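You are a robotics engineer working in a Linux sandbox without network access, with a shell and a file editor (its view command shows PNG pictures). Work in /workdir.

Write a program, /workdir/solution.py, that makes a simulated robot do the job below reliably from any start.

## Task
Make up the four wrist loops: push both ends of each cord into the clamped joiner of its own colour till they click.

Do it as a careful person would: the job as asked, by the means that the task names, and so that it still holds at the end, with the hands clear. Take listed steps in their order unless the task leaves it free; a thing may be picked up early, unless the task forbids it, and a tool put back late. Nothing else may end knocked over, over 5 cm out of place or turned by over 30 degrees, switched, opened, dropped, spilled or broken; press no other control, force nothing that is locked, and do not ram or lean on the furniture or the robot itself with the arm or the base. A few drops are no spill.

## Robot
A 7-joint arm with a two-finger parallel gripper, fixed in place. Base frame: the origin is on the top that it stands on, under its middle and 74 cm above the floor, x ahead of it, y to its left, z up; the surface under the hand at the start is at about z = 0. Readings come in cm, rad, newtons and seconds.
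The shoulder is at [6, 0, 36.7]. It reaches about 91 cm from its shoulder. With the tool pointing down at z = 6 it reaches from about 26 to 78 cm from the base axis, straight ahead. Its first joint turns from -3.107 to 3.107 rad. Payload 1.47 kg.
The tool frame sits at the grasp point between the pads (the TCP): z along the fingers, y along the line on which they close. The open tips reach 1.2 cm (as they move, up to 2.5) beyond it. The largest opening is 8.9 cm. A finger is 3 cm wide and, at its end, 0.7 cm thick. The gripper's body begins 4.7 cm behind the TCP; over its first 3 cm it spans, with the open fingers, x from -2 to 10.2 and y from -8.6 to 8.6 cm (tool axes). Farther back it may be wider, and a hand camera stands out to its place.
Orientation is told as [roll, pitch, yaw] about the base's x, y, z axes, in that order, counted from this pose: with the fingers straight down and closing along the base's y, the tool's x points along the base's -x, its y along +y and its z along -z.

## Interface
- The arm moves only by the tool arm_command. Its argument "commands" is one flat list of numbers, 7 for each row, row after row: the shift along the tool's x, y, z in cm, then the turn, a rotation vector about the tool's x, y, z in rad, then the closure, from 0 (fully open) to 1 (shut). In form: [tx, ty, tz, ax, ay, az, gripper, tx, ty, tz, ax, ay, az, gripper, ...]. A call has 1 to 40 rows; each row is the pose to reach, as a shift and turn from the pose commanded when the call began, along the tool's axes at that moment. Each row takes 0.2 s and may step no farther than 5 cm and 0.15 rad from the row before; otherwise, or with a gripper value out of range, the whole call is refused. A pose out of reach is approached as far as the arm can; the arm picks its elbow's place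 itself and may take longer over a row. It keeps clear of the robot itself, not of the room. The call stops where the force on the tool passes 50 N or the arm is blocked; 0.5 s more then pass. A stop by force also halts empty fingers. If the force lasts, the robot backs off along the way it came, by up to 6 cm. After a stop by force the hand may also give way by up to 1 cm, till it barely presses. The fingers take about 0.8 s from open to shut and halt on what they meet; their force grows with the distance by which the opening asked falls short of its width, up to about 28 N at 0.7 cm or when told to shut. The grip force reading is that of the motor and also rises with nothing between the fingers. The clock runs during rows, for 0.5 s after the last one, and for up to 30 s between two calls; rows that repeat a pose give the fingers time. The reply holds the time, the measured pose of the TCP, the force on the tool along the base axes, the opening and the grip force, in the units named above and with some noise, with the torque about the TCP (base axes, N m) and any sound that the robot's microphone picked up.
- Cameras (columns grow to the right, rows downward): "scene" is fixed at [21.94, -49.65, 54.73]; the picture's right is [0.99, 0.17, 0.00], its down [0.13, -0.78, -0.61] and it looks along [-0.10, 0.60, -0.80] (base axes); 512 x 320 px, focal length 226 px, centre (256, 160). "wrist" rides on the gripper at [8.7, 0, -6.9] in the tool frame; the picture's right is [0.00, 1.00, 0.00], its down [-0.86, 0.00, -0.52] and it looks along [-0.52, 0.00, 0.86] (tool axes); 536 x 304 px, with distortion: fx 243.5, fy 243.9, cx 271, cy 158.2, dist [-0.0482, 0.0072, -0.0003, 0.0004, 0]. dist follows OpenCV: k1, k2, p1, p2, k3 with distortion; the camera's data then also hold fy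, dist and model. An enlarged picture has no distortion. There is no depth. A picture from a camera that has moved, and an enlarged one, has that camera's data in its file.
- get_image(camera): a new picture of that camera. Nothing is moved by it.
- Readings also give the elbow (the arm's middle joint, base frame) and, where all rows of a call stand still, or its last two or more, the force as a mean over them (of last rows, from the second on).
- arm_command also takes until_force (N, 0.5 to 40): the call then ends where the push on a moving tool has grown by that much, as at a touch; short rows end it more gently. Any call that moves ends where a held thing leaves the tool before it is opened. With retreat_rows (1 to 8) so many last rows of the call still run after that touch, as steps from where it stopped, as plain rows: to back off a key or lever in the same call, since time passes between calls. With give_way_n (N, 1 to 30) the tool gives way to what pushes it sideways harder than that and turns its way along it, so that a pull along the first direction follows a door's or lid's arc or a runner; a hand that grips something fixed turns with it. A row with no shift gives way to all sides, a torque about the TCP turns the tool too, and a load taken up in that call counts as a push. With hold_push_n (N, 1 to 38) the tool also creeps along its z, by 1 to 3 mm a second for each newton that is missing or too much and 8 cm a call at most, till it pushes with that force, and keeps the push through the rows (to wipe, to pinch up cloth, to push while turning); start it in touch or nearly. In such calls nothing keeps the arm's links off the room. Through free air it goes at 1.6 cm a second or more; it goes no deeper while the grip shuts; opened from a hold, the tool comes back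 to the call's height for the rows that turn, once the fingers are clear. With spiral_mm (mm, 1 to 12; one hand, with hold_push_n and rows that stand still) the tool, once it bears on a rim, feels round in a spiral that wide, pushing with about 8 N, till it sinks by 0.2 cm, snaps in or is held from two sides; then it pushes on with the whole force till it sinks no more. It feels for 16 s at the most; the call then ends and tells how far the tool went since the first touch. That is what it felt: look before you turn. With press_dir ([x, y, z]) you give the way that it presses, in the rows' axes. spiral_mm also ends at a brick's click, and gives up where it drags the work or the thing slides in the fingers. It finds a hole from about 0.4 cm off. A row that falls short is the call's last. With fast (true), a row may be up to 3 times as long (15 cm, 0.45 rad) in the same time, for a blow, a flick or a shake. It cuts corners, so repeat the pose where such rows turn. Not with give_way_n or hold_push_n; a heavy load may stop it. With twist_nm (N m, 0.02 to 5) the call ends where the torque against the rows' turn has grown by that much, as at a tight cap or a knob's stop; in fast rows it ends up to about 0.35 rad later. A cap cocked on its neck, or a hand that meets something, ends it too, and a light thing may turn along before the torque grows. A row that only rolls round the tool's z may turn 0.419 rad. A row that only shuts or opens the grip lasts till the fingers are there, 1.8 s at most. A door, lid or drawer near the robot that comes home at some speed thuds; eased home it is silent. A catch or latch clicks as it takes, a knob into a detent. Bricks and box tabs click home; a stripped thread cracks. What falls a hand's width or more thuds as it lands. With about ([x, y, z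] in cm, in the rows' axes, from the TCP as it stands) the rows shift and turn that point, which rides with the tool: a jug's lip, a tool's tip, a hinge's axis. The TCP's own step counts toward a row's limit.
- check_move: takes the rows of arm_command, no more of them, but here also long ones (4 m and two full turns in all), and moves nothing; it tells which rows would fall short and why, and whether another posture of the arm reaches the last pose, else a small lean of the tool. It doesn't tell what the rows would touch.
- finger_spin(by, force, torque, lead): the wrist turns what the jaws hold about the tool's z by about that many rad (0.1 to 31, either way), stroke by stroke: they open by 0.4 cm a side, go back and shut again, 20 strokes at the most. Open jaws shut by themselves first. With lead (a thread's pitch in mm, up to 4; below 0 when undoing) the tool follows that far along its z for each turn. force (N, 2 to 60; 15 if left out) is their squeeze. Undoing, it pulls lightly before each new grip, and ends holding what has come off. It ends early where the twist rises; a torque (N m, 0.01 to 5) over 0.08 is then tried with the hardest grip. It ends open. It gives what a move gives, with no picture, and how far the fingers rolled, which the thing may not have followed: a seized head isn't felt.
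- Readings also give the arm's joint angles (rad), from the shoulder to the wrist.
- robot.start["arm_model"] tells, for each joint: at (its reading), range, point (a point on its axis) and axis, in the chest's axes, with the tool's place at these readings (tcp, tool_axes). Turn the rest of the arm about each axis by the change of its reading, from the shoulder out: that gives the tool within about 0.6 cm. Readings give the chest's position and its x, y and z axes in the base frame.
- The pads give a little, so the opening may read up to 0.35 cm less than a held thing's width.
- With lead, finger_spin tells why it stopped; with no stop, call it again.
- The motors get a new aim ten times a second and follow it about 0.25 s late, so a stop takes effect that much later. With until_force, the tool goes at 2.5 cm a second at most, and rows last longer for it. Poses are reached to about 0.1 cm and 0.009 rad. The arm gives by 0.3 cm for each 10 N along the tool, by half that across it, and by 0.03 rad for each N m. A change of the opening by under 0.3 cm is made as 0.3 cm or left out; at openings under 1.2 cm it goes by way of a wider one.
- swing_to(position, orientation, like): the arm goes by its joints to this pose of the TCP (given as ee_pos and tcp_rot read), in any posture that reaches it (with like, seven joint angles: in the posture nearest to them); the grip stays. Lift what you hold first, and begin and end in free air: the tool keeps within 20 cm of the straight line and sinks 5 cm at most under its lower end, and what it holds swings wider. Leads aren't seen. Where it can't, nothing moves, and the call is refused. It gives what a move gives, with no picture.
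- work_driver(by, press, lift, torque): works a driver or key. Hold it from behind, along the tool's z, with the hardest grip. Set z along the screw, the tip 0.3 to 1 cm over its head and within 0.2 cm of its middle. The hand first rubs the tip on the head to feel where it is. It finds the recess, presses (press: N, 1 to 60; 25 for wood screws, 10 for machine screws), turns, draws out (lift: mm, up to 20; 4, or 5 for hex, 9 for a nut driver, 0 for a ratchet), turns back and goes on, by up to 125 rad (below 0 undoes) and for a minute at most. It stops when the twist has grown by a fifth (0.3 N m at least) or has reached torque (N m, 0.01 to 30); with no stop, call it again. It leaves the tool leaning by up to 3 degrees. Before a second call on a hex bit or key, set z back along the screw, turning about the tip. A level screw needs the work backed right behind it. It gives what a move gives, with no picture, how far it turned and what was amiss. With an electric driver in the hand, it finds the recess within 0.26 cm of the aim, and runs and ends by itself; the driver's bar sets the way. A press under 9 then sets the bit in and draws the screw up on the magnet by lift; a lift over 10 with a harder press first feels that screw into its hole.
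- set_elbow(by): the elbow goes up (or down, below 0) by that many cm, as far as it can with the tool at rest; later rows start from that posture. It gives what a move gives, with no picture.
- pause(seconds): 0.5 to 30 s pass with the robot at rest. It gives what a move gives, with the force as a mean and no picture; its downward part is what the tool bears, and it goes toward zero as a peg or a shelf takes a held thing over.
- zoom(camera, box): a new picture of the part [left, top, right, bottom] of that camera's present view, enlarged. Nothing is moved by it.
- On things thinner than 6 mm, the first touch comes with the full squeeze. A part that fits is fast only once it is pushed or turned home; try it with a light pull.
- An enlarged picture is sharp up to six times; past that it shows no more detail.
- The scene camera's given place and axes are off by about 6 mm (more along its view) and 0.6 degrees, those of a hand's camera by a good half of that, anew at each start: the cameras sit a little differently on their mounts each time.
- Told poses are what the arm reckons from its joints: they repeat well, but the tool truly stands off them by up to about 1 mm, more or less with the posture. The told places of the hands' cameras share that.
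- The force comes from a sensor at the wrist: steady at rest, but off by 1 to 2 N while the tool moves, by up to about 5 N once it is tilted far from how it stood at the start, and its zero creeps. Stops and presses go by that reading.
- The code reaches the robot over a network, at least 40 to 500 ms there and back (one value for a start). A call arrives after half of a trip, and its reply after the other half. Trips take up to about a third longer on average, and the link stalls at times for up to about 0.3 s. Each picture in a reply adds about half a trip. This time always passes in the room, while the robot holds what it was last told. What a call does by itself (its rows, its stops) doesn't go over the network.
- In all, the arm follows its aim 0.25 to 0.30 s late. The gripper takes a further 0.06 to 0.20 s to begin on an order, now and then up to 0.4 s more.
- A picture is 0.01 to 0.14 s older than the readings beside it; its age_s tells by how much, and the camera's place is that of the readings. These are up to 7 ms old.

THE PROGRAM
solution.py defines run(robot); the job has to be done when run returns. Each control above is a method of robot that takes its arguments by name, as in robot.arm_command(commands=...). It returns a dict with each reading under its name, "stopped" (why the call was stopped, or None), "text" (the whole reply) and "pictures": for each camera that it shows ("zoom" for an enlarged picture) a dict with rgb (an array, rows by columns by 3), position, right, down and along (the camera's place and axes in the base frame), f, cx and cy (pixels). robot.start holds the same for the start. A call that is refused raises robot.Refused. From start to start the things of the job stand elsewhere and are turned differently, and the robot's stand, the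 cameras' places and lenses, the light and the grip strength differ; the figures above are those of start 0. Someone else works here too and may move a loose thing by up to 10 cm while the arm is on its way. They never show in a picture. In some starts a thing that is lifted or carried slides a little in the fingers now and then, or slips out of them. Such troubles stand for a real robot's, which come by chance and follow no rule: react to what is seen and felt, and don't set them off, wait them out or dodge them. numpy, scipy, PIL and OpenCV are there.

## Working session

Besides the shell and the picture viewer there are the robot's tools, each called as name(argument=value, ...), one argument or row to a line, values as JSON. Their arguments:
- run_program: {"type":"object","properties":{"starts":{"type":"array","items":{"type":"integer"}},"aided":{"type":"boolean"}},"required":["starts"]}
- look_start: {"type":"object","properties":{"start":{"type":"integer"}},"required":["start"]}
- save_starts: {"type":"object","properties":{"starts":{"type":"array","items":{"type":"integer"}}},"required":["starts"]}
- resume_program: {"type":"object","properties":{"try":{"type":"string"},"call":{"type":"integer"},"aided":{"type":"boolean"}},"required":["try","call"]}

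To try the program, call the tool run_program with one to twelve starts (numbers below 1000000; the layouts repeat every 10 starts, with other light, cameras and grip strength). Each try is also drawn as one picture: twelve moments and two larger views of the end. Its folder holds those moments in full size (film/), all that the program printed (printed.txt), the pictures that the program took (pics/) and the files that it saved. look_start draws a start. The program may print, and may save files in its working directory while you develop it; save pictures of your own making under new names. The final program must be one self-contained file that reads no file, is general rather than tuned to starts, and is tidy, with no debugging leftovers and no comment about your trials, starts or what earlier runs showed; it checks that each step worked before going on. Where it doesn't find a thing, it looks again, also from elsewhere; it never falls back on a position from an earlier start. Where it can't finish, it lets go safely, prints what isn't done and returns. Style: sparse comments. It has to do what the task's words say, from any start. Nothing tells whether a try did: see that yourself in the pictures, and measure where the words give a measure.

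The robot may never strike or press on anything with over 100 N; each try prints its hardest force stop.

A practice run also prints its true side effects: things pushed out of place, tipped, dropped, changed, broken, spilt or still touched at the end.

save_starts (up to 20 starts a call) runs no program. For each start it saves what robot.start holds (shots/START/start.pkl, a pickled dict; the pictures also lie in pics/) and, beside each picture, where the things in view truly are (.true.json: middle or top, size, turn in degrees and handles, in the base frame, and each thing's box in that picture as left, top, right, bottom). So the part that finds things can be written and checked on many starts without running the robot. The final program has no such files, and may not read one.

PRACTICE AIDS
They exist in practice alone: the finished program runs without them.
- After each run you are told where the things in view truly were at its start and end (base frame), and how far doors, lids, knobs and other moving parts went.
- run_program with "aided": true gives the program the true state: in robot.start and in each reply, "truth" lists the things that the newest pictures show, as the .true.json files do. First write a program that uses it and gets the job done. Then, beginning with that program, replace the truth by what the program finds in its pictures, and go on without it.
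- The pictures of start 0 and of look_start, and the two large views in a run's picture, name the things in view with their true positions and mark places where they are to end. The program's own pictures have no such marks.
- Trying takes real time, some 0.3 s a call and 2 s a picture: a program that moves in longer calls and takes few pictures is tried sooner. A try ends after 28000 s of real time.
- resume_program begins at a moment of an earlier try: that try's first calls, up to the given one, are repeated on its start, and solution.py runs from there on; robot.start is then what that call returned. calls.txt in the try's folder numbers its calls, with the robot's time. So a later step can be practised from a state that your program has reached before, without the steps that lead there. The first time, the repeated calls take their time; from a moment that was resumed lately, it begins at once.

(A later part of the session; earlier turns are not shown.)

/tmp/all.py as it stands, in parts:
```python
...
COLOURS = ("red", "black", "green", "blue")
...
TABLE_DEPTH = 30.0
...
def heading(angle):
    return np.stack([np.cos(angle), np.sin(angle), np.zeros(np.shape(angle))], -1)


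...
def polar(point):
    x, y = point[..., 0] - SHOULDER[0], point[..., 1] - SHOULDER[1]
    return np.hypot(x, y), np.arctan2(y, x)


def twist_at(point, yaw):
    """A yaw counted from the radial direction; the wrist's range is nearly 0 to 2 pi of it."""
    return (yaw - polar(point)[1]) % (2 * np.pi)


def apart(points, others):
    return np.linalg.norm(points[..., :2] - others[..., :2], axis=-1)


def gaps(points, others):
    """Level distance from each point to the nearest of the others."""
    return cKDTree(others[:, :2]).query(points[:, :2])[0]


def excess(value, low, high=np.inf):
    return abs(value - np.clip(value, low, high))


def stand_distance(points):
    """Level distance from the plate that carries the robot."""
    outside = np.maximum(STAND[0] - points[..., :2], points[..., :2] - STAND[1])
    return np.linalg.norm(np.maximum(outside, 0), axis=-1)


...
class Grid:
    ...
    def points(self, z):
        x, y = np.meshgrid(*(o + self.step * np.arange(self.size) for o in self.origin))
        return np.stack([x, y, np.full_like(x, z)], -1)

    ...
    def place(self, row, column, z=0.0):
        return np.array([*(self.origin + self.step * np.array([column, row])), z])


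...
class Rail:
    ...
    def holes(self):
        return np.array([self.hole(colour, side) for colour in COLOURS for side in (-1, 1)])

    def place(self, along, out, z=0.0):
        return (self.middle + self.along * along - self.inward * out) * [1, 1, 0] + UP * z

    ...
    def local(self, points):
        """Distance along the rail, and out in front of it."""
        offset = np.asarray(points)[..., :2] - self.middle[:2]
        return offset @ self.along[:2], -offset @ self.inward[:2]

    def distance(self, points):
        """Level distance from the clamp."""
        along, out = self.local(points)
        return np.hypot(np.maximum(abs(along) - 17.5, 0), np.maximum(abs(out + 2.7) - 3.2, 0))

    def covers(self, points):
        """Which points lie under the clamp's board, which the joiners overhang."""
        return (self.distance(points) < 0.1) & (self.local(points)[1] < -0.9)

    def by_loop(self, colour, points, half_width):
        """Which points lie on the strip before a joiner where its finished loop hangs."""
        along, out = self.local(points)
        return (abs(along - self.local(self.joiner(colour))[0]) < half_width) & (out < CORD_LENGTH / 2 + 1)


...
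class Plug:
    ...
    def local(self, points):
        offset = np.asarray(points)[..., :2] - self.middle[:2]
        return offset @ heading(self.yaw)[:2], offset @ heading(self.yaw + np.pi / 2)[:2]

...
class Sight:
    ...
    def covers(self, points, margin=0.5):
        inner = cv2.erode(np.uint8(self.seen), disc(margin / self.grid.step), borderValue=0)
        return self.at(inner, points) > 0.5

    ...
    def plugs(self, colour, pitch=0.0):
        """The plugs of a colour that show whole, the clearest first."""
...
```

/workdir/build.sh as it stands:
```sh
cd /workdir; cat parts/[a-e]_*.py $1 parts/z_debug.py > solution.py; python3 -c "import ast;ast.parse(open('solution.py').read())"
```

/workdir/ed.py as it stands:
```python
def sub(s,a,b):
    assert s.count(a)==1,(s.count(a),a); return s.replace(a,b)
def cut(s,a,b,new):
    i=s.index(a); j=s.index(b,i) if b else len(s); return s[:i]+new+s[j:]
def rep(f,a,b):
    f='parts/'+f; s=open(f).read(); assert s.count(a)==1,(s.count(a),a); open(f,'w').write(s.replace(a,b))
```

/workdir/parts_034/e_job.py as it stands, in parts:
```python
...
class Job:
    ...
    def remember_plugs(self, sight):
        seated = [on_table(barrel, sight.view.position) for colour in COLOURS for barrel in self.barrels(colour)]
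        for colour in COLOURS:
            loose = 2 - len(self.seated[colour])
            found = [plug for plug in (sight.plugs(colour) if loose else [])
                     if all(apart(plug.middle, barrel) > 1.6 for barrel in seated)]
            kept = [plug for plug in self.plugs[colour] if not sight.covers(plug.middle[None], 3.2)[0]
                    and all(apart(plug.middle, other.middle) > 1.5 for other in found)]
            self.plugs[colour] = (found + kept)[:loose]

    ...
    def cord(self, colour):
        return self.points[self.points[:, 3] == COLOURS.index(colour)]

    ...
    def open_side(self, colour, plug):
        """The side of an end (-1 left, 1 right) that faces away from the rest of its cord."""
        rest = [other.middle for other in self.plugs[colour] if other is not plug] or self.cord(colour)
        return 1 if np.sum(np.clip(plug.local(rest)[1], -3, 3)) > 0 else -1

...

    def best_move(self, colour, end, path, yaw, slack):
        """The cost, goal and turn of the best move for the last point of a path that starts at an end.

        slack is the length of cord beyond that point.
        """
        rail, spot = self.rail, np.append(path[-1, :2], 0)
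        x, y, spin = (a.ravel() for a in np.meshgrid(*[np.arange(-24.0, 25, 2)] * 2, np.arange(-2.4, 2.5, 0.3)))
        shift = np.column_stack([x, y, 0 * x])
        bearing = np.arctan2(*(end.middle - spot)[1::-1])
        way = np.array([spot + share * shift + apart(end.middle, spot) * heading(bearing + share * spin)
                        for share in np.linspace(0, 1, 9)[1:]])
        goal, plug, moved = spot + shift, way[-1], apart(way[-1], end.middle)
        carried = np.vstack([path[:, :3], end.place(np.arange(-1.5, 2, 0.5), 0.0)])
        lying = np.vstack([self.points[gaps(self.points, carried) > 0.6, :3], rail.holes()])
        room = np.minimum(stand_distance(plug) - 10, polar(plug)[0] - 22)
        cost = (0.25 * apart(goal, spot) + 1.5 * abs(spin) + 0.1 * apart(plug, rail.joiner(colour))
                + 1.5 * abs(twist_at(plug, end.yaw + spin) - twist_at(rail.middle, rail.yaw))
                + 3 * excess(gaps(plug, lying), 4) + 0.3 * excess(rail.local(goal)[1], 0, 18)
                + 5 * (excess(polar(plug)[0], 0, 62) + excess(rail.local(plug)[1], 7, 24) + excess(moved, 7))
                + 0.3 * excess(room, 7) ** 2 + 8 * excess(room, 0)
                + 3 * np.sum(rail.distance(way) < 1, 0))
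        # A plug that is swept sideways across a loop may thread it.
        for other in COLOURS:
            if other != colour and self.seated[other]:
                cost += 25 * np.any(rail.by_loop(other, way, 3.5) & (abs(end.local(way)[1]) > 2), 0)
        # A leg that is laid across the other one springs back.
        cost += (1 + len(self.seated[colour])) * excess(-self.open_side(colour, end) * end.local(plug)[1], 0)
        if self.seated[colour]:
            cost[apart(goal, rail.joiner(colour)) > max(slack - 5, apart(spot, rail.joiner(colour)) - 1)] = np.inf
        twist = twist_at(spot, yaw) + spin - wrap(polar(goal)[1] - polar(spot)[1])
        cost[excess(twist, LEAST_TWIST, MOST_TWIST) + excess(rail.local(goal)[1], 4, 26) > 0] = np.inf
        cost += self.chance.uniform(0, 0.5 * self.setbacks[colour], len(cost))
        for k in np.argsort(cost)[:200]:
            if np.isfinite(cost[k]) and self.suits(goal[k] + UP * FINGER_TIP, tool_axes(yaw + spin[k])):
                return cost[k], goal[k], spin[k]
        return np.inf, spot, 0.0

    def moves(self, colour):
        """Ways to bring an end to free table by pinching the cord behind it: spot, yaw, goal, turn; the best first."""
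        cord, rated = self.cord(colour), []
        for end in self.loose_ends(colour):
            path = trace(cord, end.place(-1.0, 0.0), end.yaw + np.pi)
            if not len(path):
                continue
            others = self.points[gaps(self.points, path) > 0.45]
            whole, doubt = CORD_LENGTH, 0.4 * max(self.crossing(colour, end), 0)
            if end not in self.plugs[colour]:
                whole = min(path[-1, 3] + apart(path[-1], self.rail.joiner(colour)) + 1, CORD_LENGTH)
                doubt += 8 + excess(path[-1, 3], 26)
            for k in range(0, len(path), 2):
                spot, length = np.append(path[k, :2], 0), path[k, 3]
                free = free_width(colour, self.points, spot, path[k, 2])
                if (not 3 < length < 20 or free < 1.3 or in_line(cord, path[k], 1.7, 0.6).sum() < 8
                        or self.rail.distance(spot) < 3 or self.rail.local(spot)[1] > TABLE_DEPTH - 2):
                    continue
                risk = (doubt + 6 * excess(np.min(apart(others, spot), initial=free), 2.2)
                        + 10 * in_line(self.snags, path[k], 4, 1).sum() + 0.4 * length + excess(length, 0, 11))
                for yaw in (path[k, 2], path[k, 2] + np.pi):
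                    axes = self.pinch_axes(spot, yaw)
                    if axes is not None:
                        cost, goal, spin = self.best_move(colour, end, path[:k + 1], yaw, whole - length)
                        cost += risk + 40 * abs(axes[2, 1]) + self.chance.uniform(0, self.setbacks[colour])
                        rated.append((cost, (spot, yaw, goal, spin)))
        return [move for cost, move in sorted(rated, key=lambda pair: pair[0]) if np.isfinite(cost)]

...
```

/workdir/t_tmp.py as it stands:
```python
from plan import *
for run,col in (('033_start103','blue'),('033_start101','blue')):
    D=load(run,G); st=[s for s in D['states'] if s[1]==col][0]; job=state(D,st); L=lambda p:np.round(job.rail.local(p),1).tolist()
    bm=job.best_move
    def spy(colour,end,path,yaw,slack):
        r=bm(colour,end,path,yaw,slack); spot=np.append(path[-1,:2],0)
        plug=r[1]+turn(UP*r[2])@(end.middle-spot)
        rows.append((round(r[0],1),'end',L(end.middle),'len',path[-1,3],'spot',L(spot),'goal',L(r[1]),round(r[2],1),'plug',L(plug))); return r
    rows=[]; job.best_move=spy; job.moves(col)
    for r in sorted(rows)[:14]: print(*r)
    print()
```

View /workdir/pics/m.png

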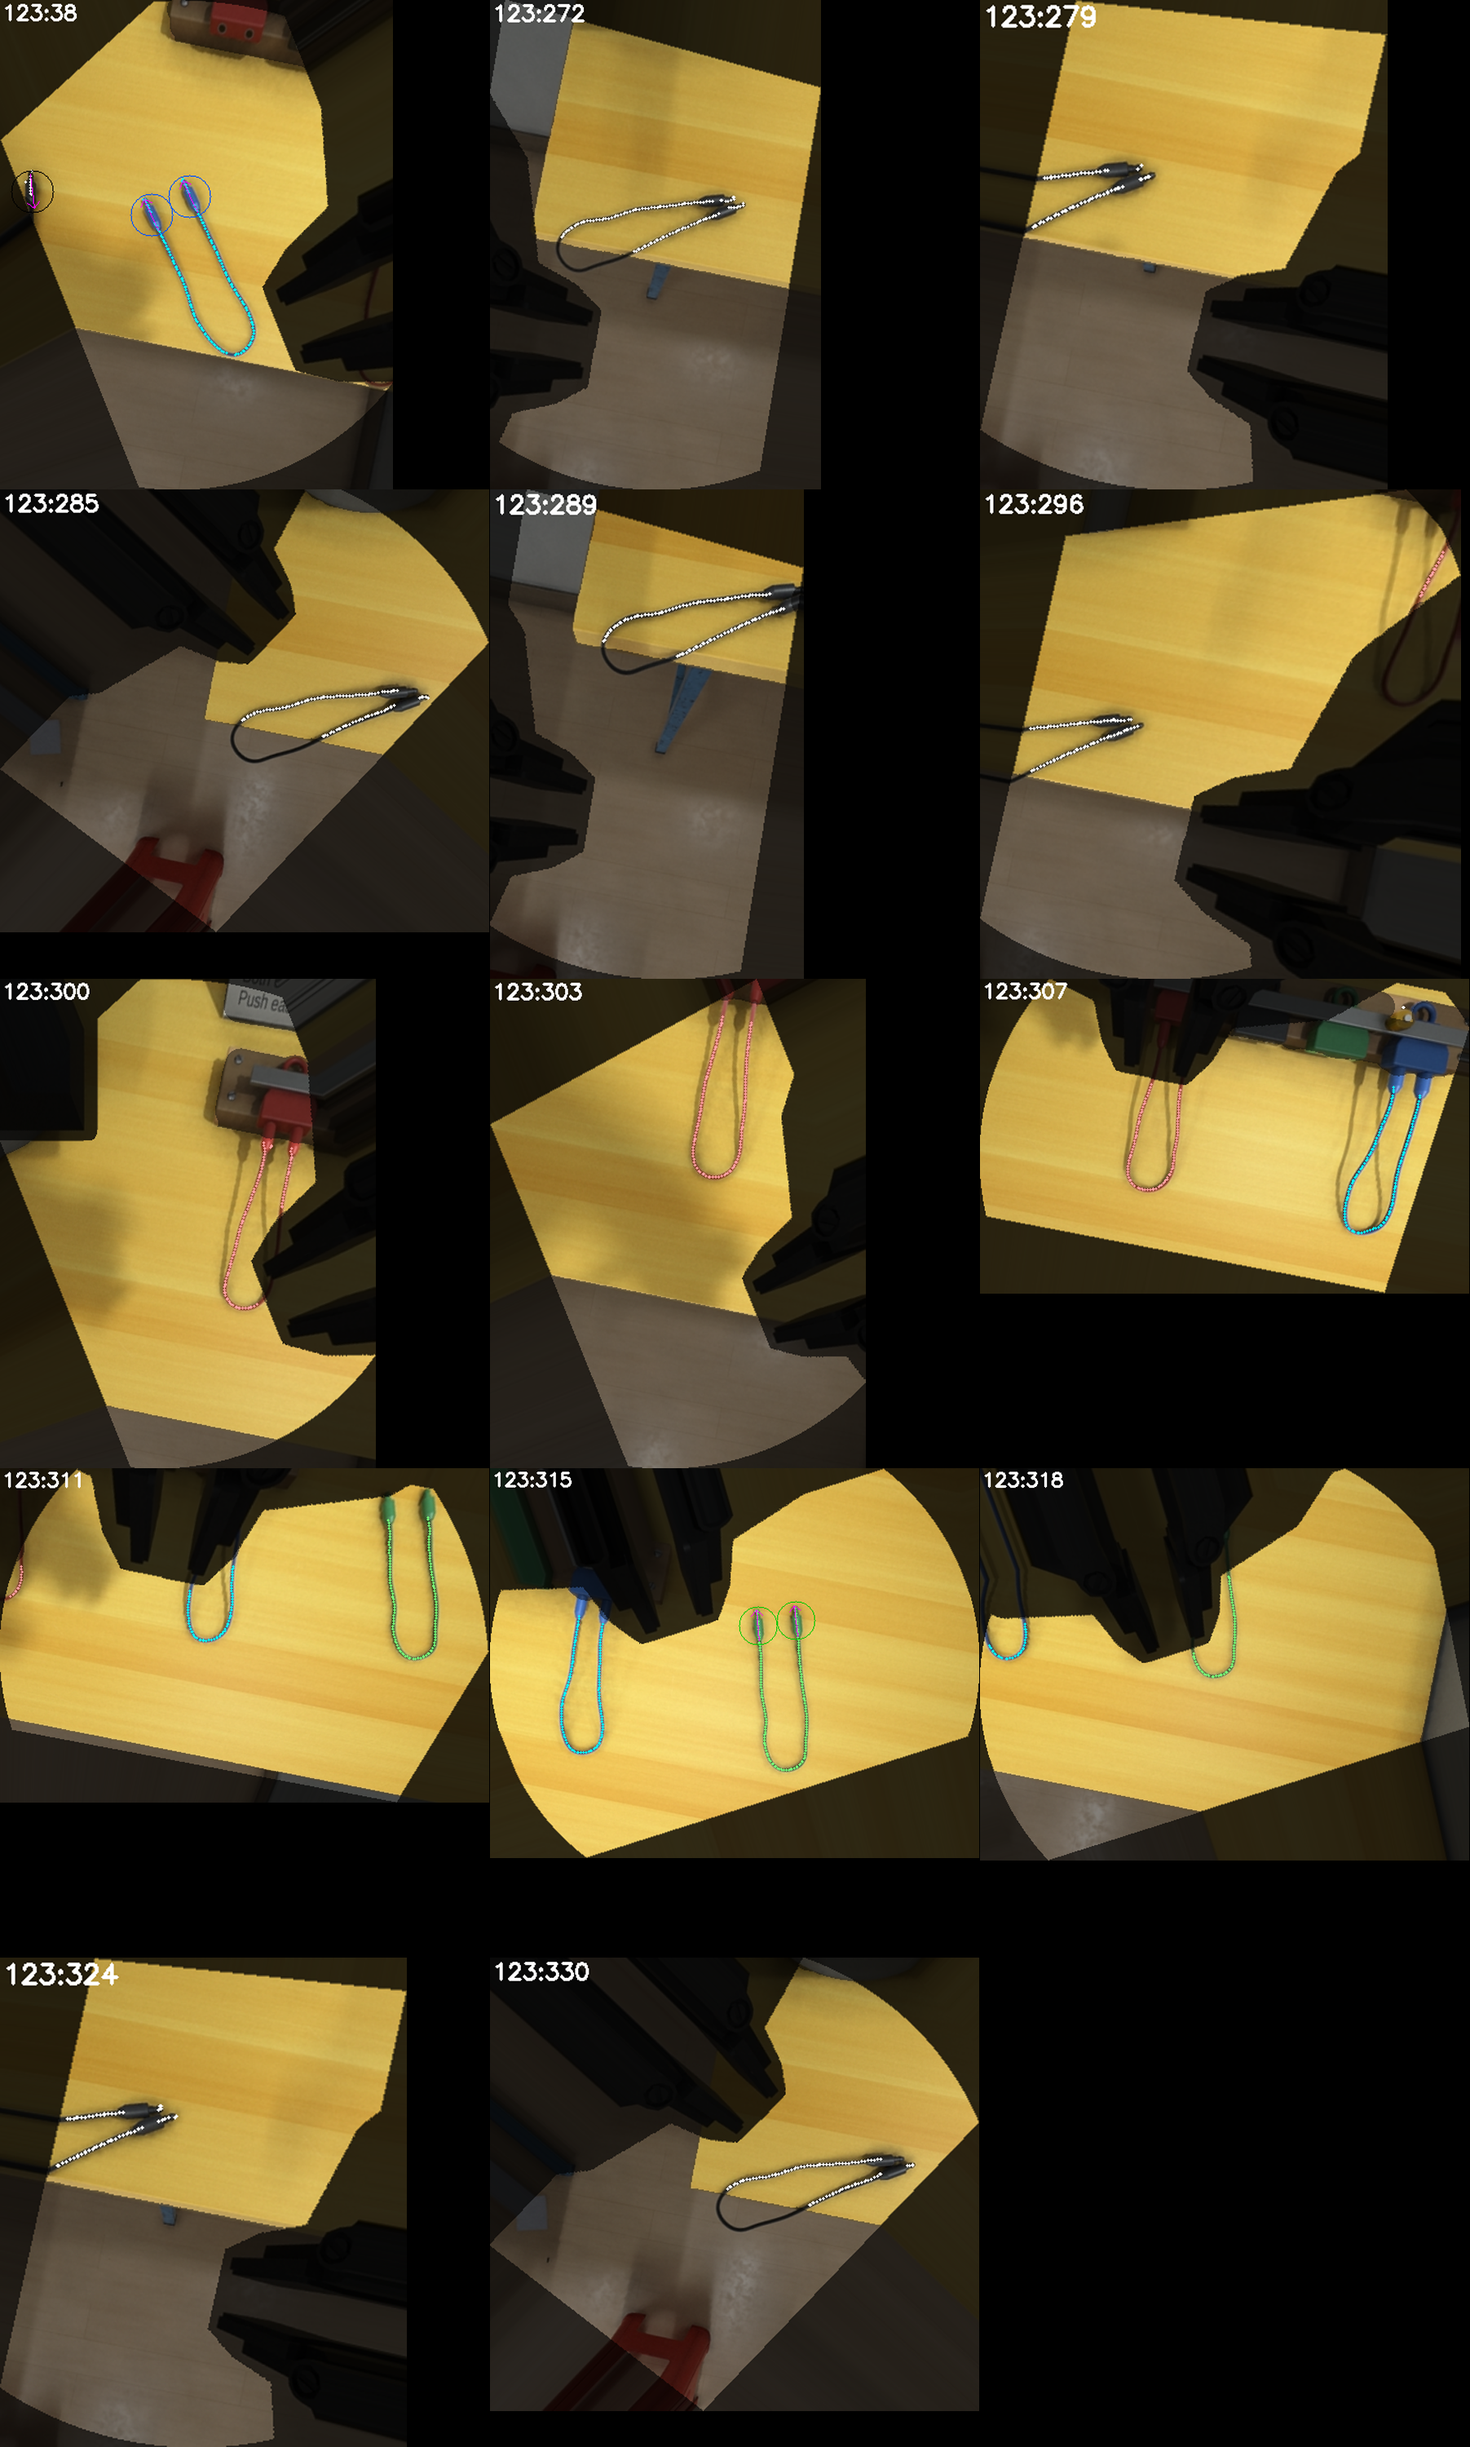

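```bash
cd /workdir && python3 - <<'E'
from ed import *
rep('e_job.py','''            found = [plug for plug in (sight.plugs(colour) if loose else [])
                     if all(apart(plug.middle, barrel) > 1.6 for barrel in seated)]
            kept = [plug for plug in self.plugs[colour] if not sight.covers(plug.middle[None], 3.2)[0]
                    and all(apart(plug.middle, other.middle) > 1.5 for other in found)]
''','''            kept = [plug for plug in self.plugs[colour] if not sight.covers(plug.middle[None], 3.2)[0]]
            known = seated + [plug.middle for plug in kept]
            found = [plug for plug in (sight.plugs(colour) if loose else [])
                     if all(apart(plug.middle, place) > 1.6 for place in known)]
''')
rep('e_job.py','''    def best_move(self, colour, end, path, yaw, slack):
        """The cost, goal and turn of the best move for the last point of a path that starts at an end.

        slack is the length of cord beyond that point.
        """
        rail, spot = self.rail, np.append(path[-1, :2], 0)
''','''    def best_move(self, colour, end, path, index, yaw, slack):
        """The cost, goal and turn of the best move for one point of a path that starts at an end.

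        slack is the length of cord beyond that point.
        """
        rail, spot = self.rail, np.append(path[index, :2], 0)
''')
rep('e_job.py','''        carried = np.vstack([path[:, :3], end.place(np.arange(-1.5, 2, 0.5), 0.0)])
        lying = np.vstack([self.points[gaps(self.points, carried) > 0.6, :3], rail.holes()])
        room = np.minimum(stand_distance(plug) - 10, polar(plug)[0] - 22)
''','''        carried = np.vstack([path[:index + 16, :3], end.place(np.arange(-1.5, 2, 0.5), 0.0)])
        lying = np.vstack([self.points[gaps(self.points, carried) > 0.6, :3], rail.holes()])
        room = np.minimum(stand_distance(plug) - 7, polar(plug)[0] - 22)
''')
rep('e_job.py','''        # A plug that is swept sideways across a loop may thread it.
        for other in COLOURS:
            if other != colour and self.seated[other]:
                cost += 25 * np.any(rail.by_loop(other, way, 3.5) & (abs(end.local(way)[1]) > 2), 0)
''','''        tail = goal + 6 * heading(path[index, 2] + spin)
        cost += 2 * excess(rail.local(tail)[1], 0, TABLE_DEPTH - 1)
        for other in set(COLOURS) - {colour}:
            if self.seated[other]:
                # A plug that is swept sideways across a loop may thread it.
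                cost += 25 * np.any(rail.by_loop(other, way, 3.5) & (abs(end.local(way)[1]) > 2), 0)
            elif len(self.cord(other)):
                cost += 3 * excess(gaps((goal + tail) / 2, self.cord(other)), 6)
''')
rep('e_job.py','self.best_move(colour, end, path[:k + 1], yaw, whole - length)','self.best_move(colour, end, path, k, yaw, whole - length)')
E
sed -i 's/def spy(colour,end,path,yaw,slack)/def spy(colour,end,path,k,yaw,slack)/; s/r=bm(colour,end,path,yaw,slack); /r=bm(colour,end,path,k,yaw,slack); path=path[:k+1]; /' t_tmp.py; python3 t_tmp.py | tail -12;  python3 first.py 3 034_start101:blue 034_start111:blue 034_start113:blue 034_start137:blue 034_start137:black 034_start116:black 033_start108:black 033_start124:green 033_start82:black 034_start109:black 033_start124:blue 033_start108:red | cut -c1-40
```

```text
12.9 end [-20.4, -0.9] len 10.5 spot [-18.2, 10.4] goal [-5.4, 17.1] 1.5 plug [-16.8, 18.4]
12.9 end [-20.4, -0.9] len 11.5 spot [-17.9, 11.4] goal [-4.9, 20.0] 1.2 plug [-17.2, 17.9]
13.1 end [-24.7, -0.2] len 11.5 spot [-22.9, 12.1] goal [-33.7, 23.4] -1.5 plug [-21.6, 20.7]
13.2 end [-20.4, -0.9] len 13.5 spot [-17.6, 13.3] goal [-3.3, 15.8] 1.5 plug [-17.7, 17.6]
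13.6 end [-20.4, -0.9] len 9.5 spot [-18.5, 9.4] goal [-5.5, 18.1] 1.5 plug [-15.9, 19.3]
13.6 end [-20.4, -0.9] len 12.5 spot [-17.7, 12.3] goal [-3.1, 16.8] 1.5 plug [-16.5, 18.6]
14.1 end [-24.7, -0.2] len 10.5 spot [-23.1, 11.2] goal [-34.0, 22.4] -1.5 plug [-22.8, 20.0]
15.3 end [-20.4, -0.9] len 19.5 spot [-21.6, 14.9] goal [-1.3, 16.8] 1.8 plug [-17.0, 19.1]
16.3 end [-20.4, -0.9] len 9.5 spot [-18.5, 9.4] goal [-15.0, 23.2] -0.0 plug [-16.9, 12.8]
16.6 end [-20.4, -0.9] len 13.5 spot [-17.6, 13.3] goal [-34.7, 23.2] -1.5 plug [-20.7, 19.5]
17.8 end [-20.4, -0.9] len 12.5 spot [-17.7, 12.3] goal [-34.9, 20.2] -1.8 plug [-21.5, 20.6]

034_start101:blue [-31, 36]
01:120 blue blue 15 0.3s [(array([ 21.11
034_start111:blue [36, -31]
11:125 blue blue 14 0.3s [(array([ 20.87
034_start113:blue [32, -28]
13:130 blue blue 75 1.3s [(array([ 29.8 
034_start137:blue [32, -28]
37:48 blue blue 66 1.2s [(array([24.2 , 
034_start137:black [-20, 25]
37:166 black black 21 0.4s [(array([ 21.
034_start116:black [-28, 32]
16:318 black black 57 0.9s [(array([  9.
033_start108:black [-15, 20]
08:265 black black 29 0.5s [(array([ 11.
033_start124:green [-26, 30]
24:261 green green 41 0.7s [(array([ 24.
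033_start82:black [-15, 20]
82:320 black black 32 0.5s [(array([ 13.
034_start109:black [28, -23]
09:255 black black 59 1.0s [(array([ 21.
033_start124:blue [31, -27]
24:47 blue blue 42 0.8s [(array([ 13.25,
033_start108:red [30]
08:61 red red 86 1.5s [(array([54.44, -5
```

View /workdir/pics/m.png

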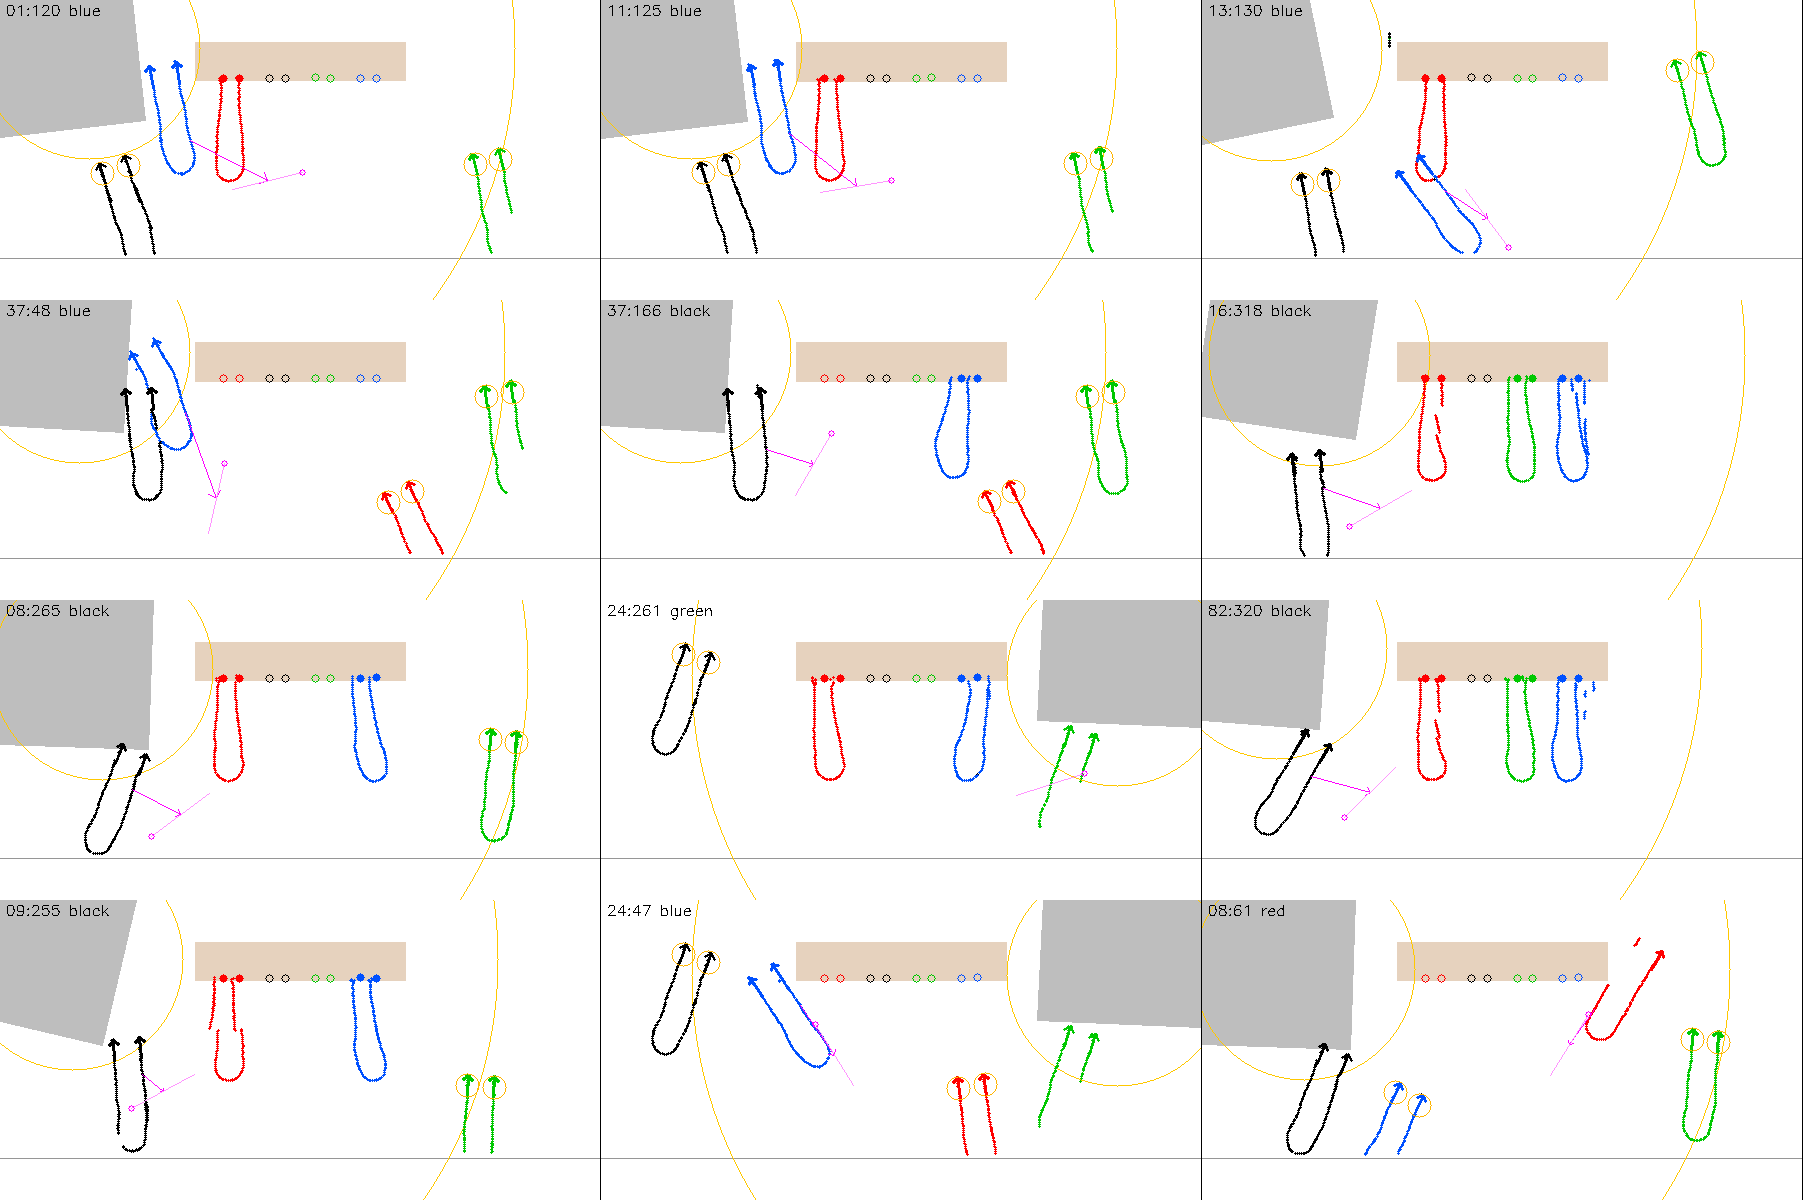

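```bash
cd /workdir && python3 - <<'E'
from ed import *
f='parts/e_job.py'; s=open(f).read()
s=cut(s,'    def best_move(','        twist = twist_at(spot, yaw) + spin','''    def tangling(self, colour, end, way, spot, goal, tail):
        """What moves cost by their risk to the other cords; way holds the places that the plug passes."""
        cost, swept = 0.0, abs(end.local(way)[1]) > 2
        for other in COLOURS:
            if other != colour and self.seated[other]:
                # A plug that is swept sideways across a loop may thread it.
                cost += 25 * np.any(self.rail.by_loop(other, way, 3.5) & swept, 0)
                cost += 6 * self.rail.by_loop(other, (spot + goal) / 2, 3.5)
            elif other != colour and len(self.cord(other)):
                cost += 3 * excess(gaps((goal + tail) / 2, self.cord(other)), 6)
        return cost

    def best_move(self, colour, end, path, index, yaw, slack):
        """The cost, goal and turn of the best move for one point of a path that starts at an end.

        slack is the length of cord beyond that point.
        """
        rail, joiner, spot = self.rail, self.rail.joiner(colour), np.append(path[index, :2], 0)
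        x, y, spin = (a.ravel() for a in np.meshgrid(*[np.arange(-24.0, 25, 2)] * 2, np.arange(-2.4, 2.5, 0.3)))
        shift = np.column_stack([x, y, 0 * x])
        bearing = np.arctan2(*(end.middle - spot)[1::-1])
        way = np.array([spot + share * shift + apart(end.middle, spot) * heading(bearing + share * spin)
                        for share in np.linspace(0, 1, 9)[1:]])
        goal, plug = spot + shift, way[-1]
        tail = goal + 6 * heading(path[index, 2] + spin)
        carried = np.vstack([path[:index + 16, :3], end.place(np.arange(-1.5, 2, 0.5), 0.0)])
        lying = np.vstack([self.points[gaps(self.points, carried) > 0.6, :3], rail.holes()])
        room = np.minimum(stand_distance(plug) - 7, polar(plug)[0] - 22)
        cost = (0.25 * apart(goal, spot) + 1.5 * abs(spin) + 0.1 * apart(plug, joiner)
                + 1.5 * abs(twist_at(plug, end.yaw + spin) - twist_at(rail.middle, rail.yaw))
                + 3 * excess(gaps(plug, lying), 4) + 5 * excess(apart(plug, end.middle), 7)
                + 0.3 * excess(rail.local(goal)[1], 0, 18) + 2 * excess(rail.local(tail)[1], 0, TABLE_DEPTH - 1)
                + 5 * excess(polar(plug)[0], 0, 62) + 5 * excess(rail.local(plug)[1], 7, 24)
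                + 0.3 * excess(room, 7) ** 2 + 8 * excess(room, 0)
                + 3 * np.sum(rail.distance(way) < 1, 0) + self.tangling(colour, end, way, spot, goal, tail))
        # A leg that is laid across the other one springs back.
        side = self.open_side(colour, end)
        cost += (1 + len(self.seated[colour])) * excess(-side * end.local(plug)[1], 0)
        if self.seated[colour]:
            cost[apart(goal, joiner) > max(slack - 5, apart(spot, joiner) - 1)] = np.inf
        else:
            cost += 0.5 * excess(np.sum((plug - joiner) * heading(end.yaw + spin + side * np.pi / 2), 1), -5)
''')
open(f,'w').write(s)
E
python3 t_tmp.py | tail -15 | head -6;  python3 first.py 3 034_start101:blue 034_start111:blue 034_start113:blue 034_start137:blue 034_start137:black 034_start116:black 033_start108:black 033_start124:green 033_start82:black 034_start109:black 033_start124:blue 033_start108:red >/dev/null
```

```text
11.8 end [-24.7, -0.2] len 13.5 spot [-22.1, 14.0] goal [-35.6, 19.5] -1.8 plug [-21.2, 20.2]
12.2 end [-24.7, -0.2] len 12.5 spot [-22.5, 13.1] goal [-36.0, 18.5] -1.8 plug [-22.6, 19.5]
12.5 end [-24.7, -0.2] len 14.5 spot [-21.7, 14.9] goal [-35.4, 18.4] -2.1 plug [-20.8, 23.3]
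13.1 end [-24.7, -0.2] len 11.5 spot [-22.9, 12.1] goal [-33.7, 23.4] -1.5 plug [-21.6, 20.7]
14.1 end [-24.7, -0.2] len 10.5 spot [-23.1, 11.2] goal [-34.0, 22.4] -1.5 plug [-22.8, 20.0]
14.1 end [-20.4, -0.9] len 13.5 spot [-17.6, 13.3] goal [-4.4, 24.0] 0.9 plug [-17.3, 17.3]
```

View /workdir/pics/m.png

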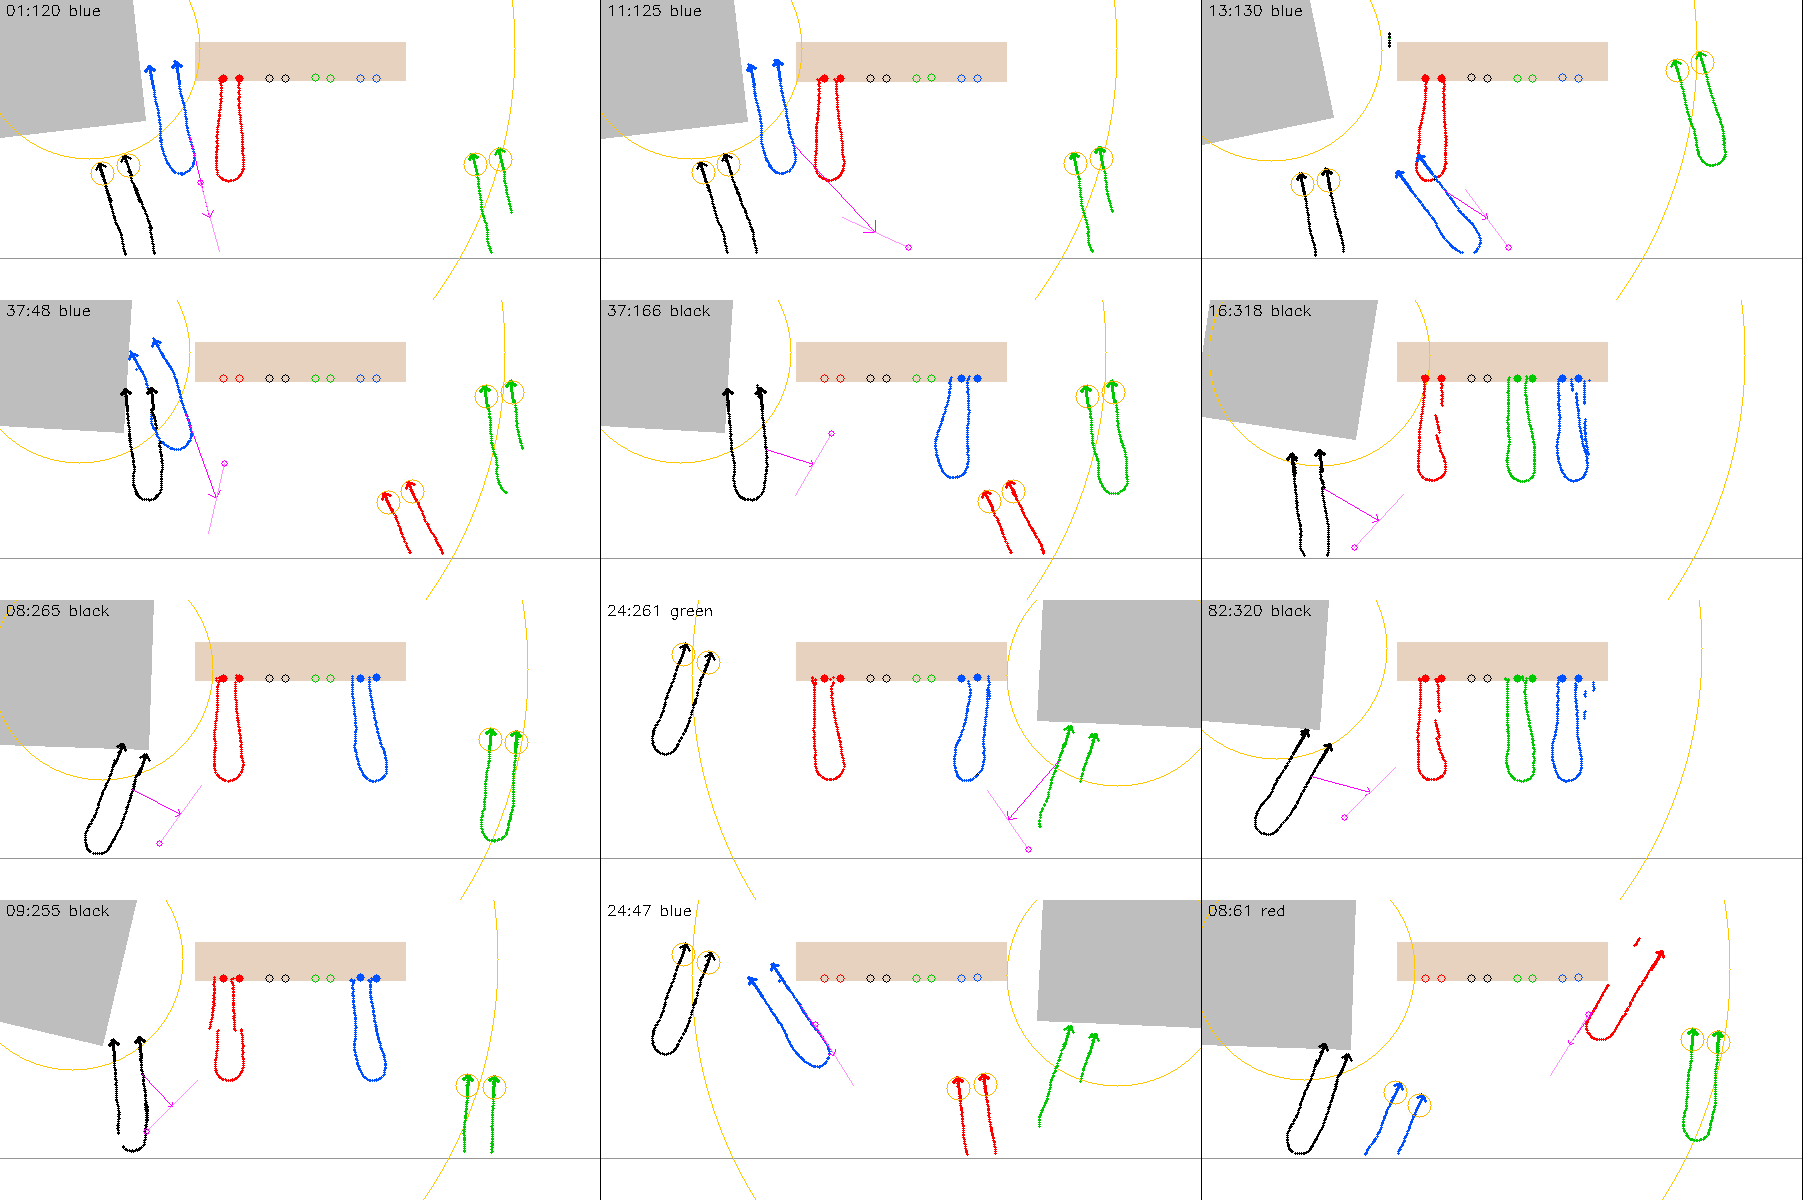

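```bash
cd /workdir && sh build.sh
```

```text
(no output)
```

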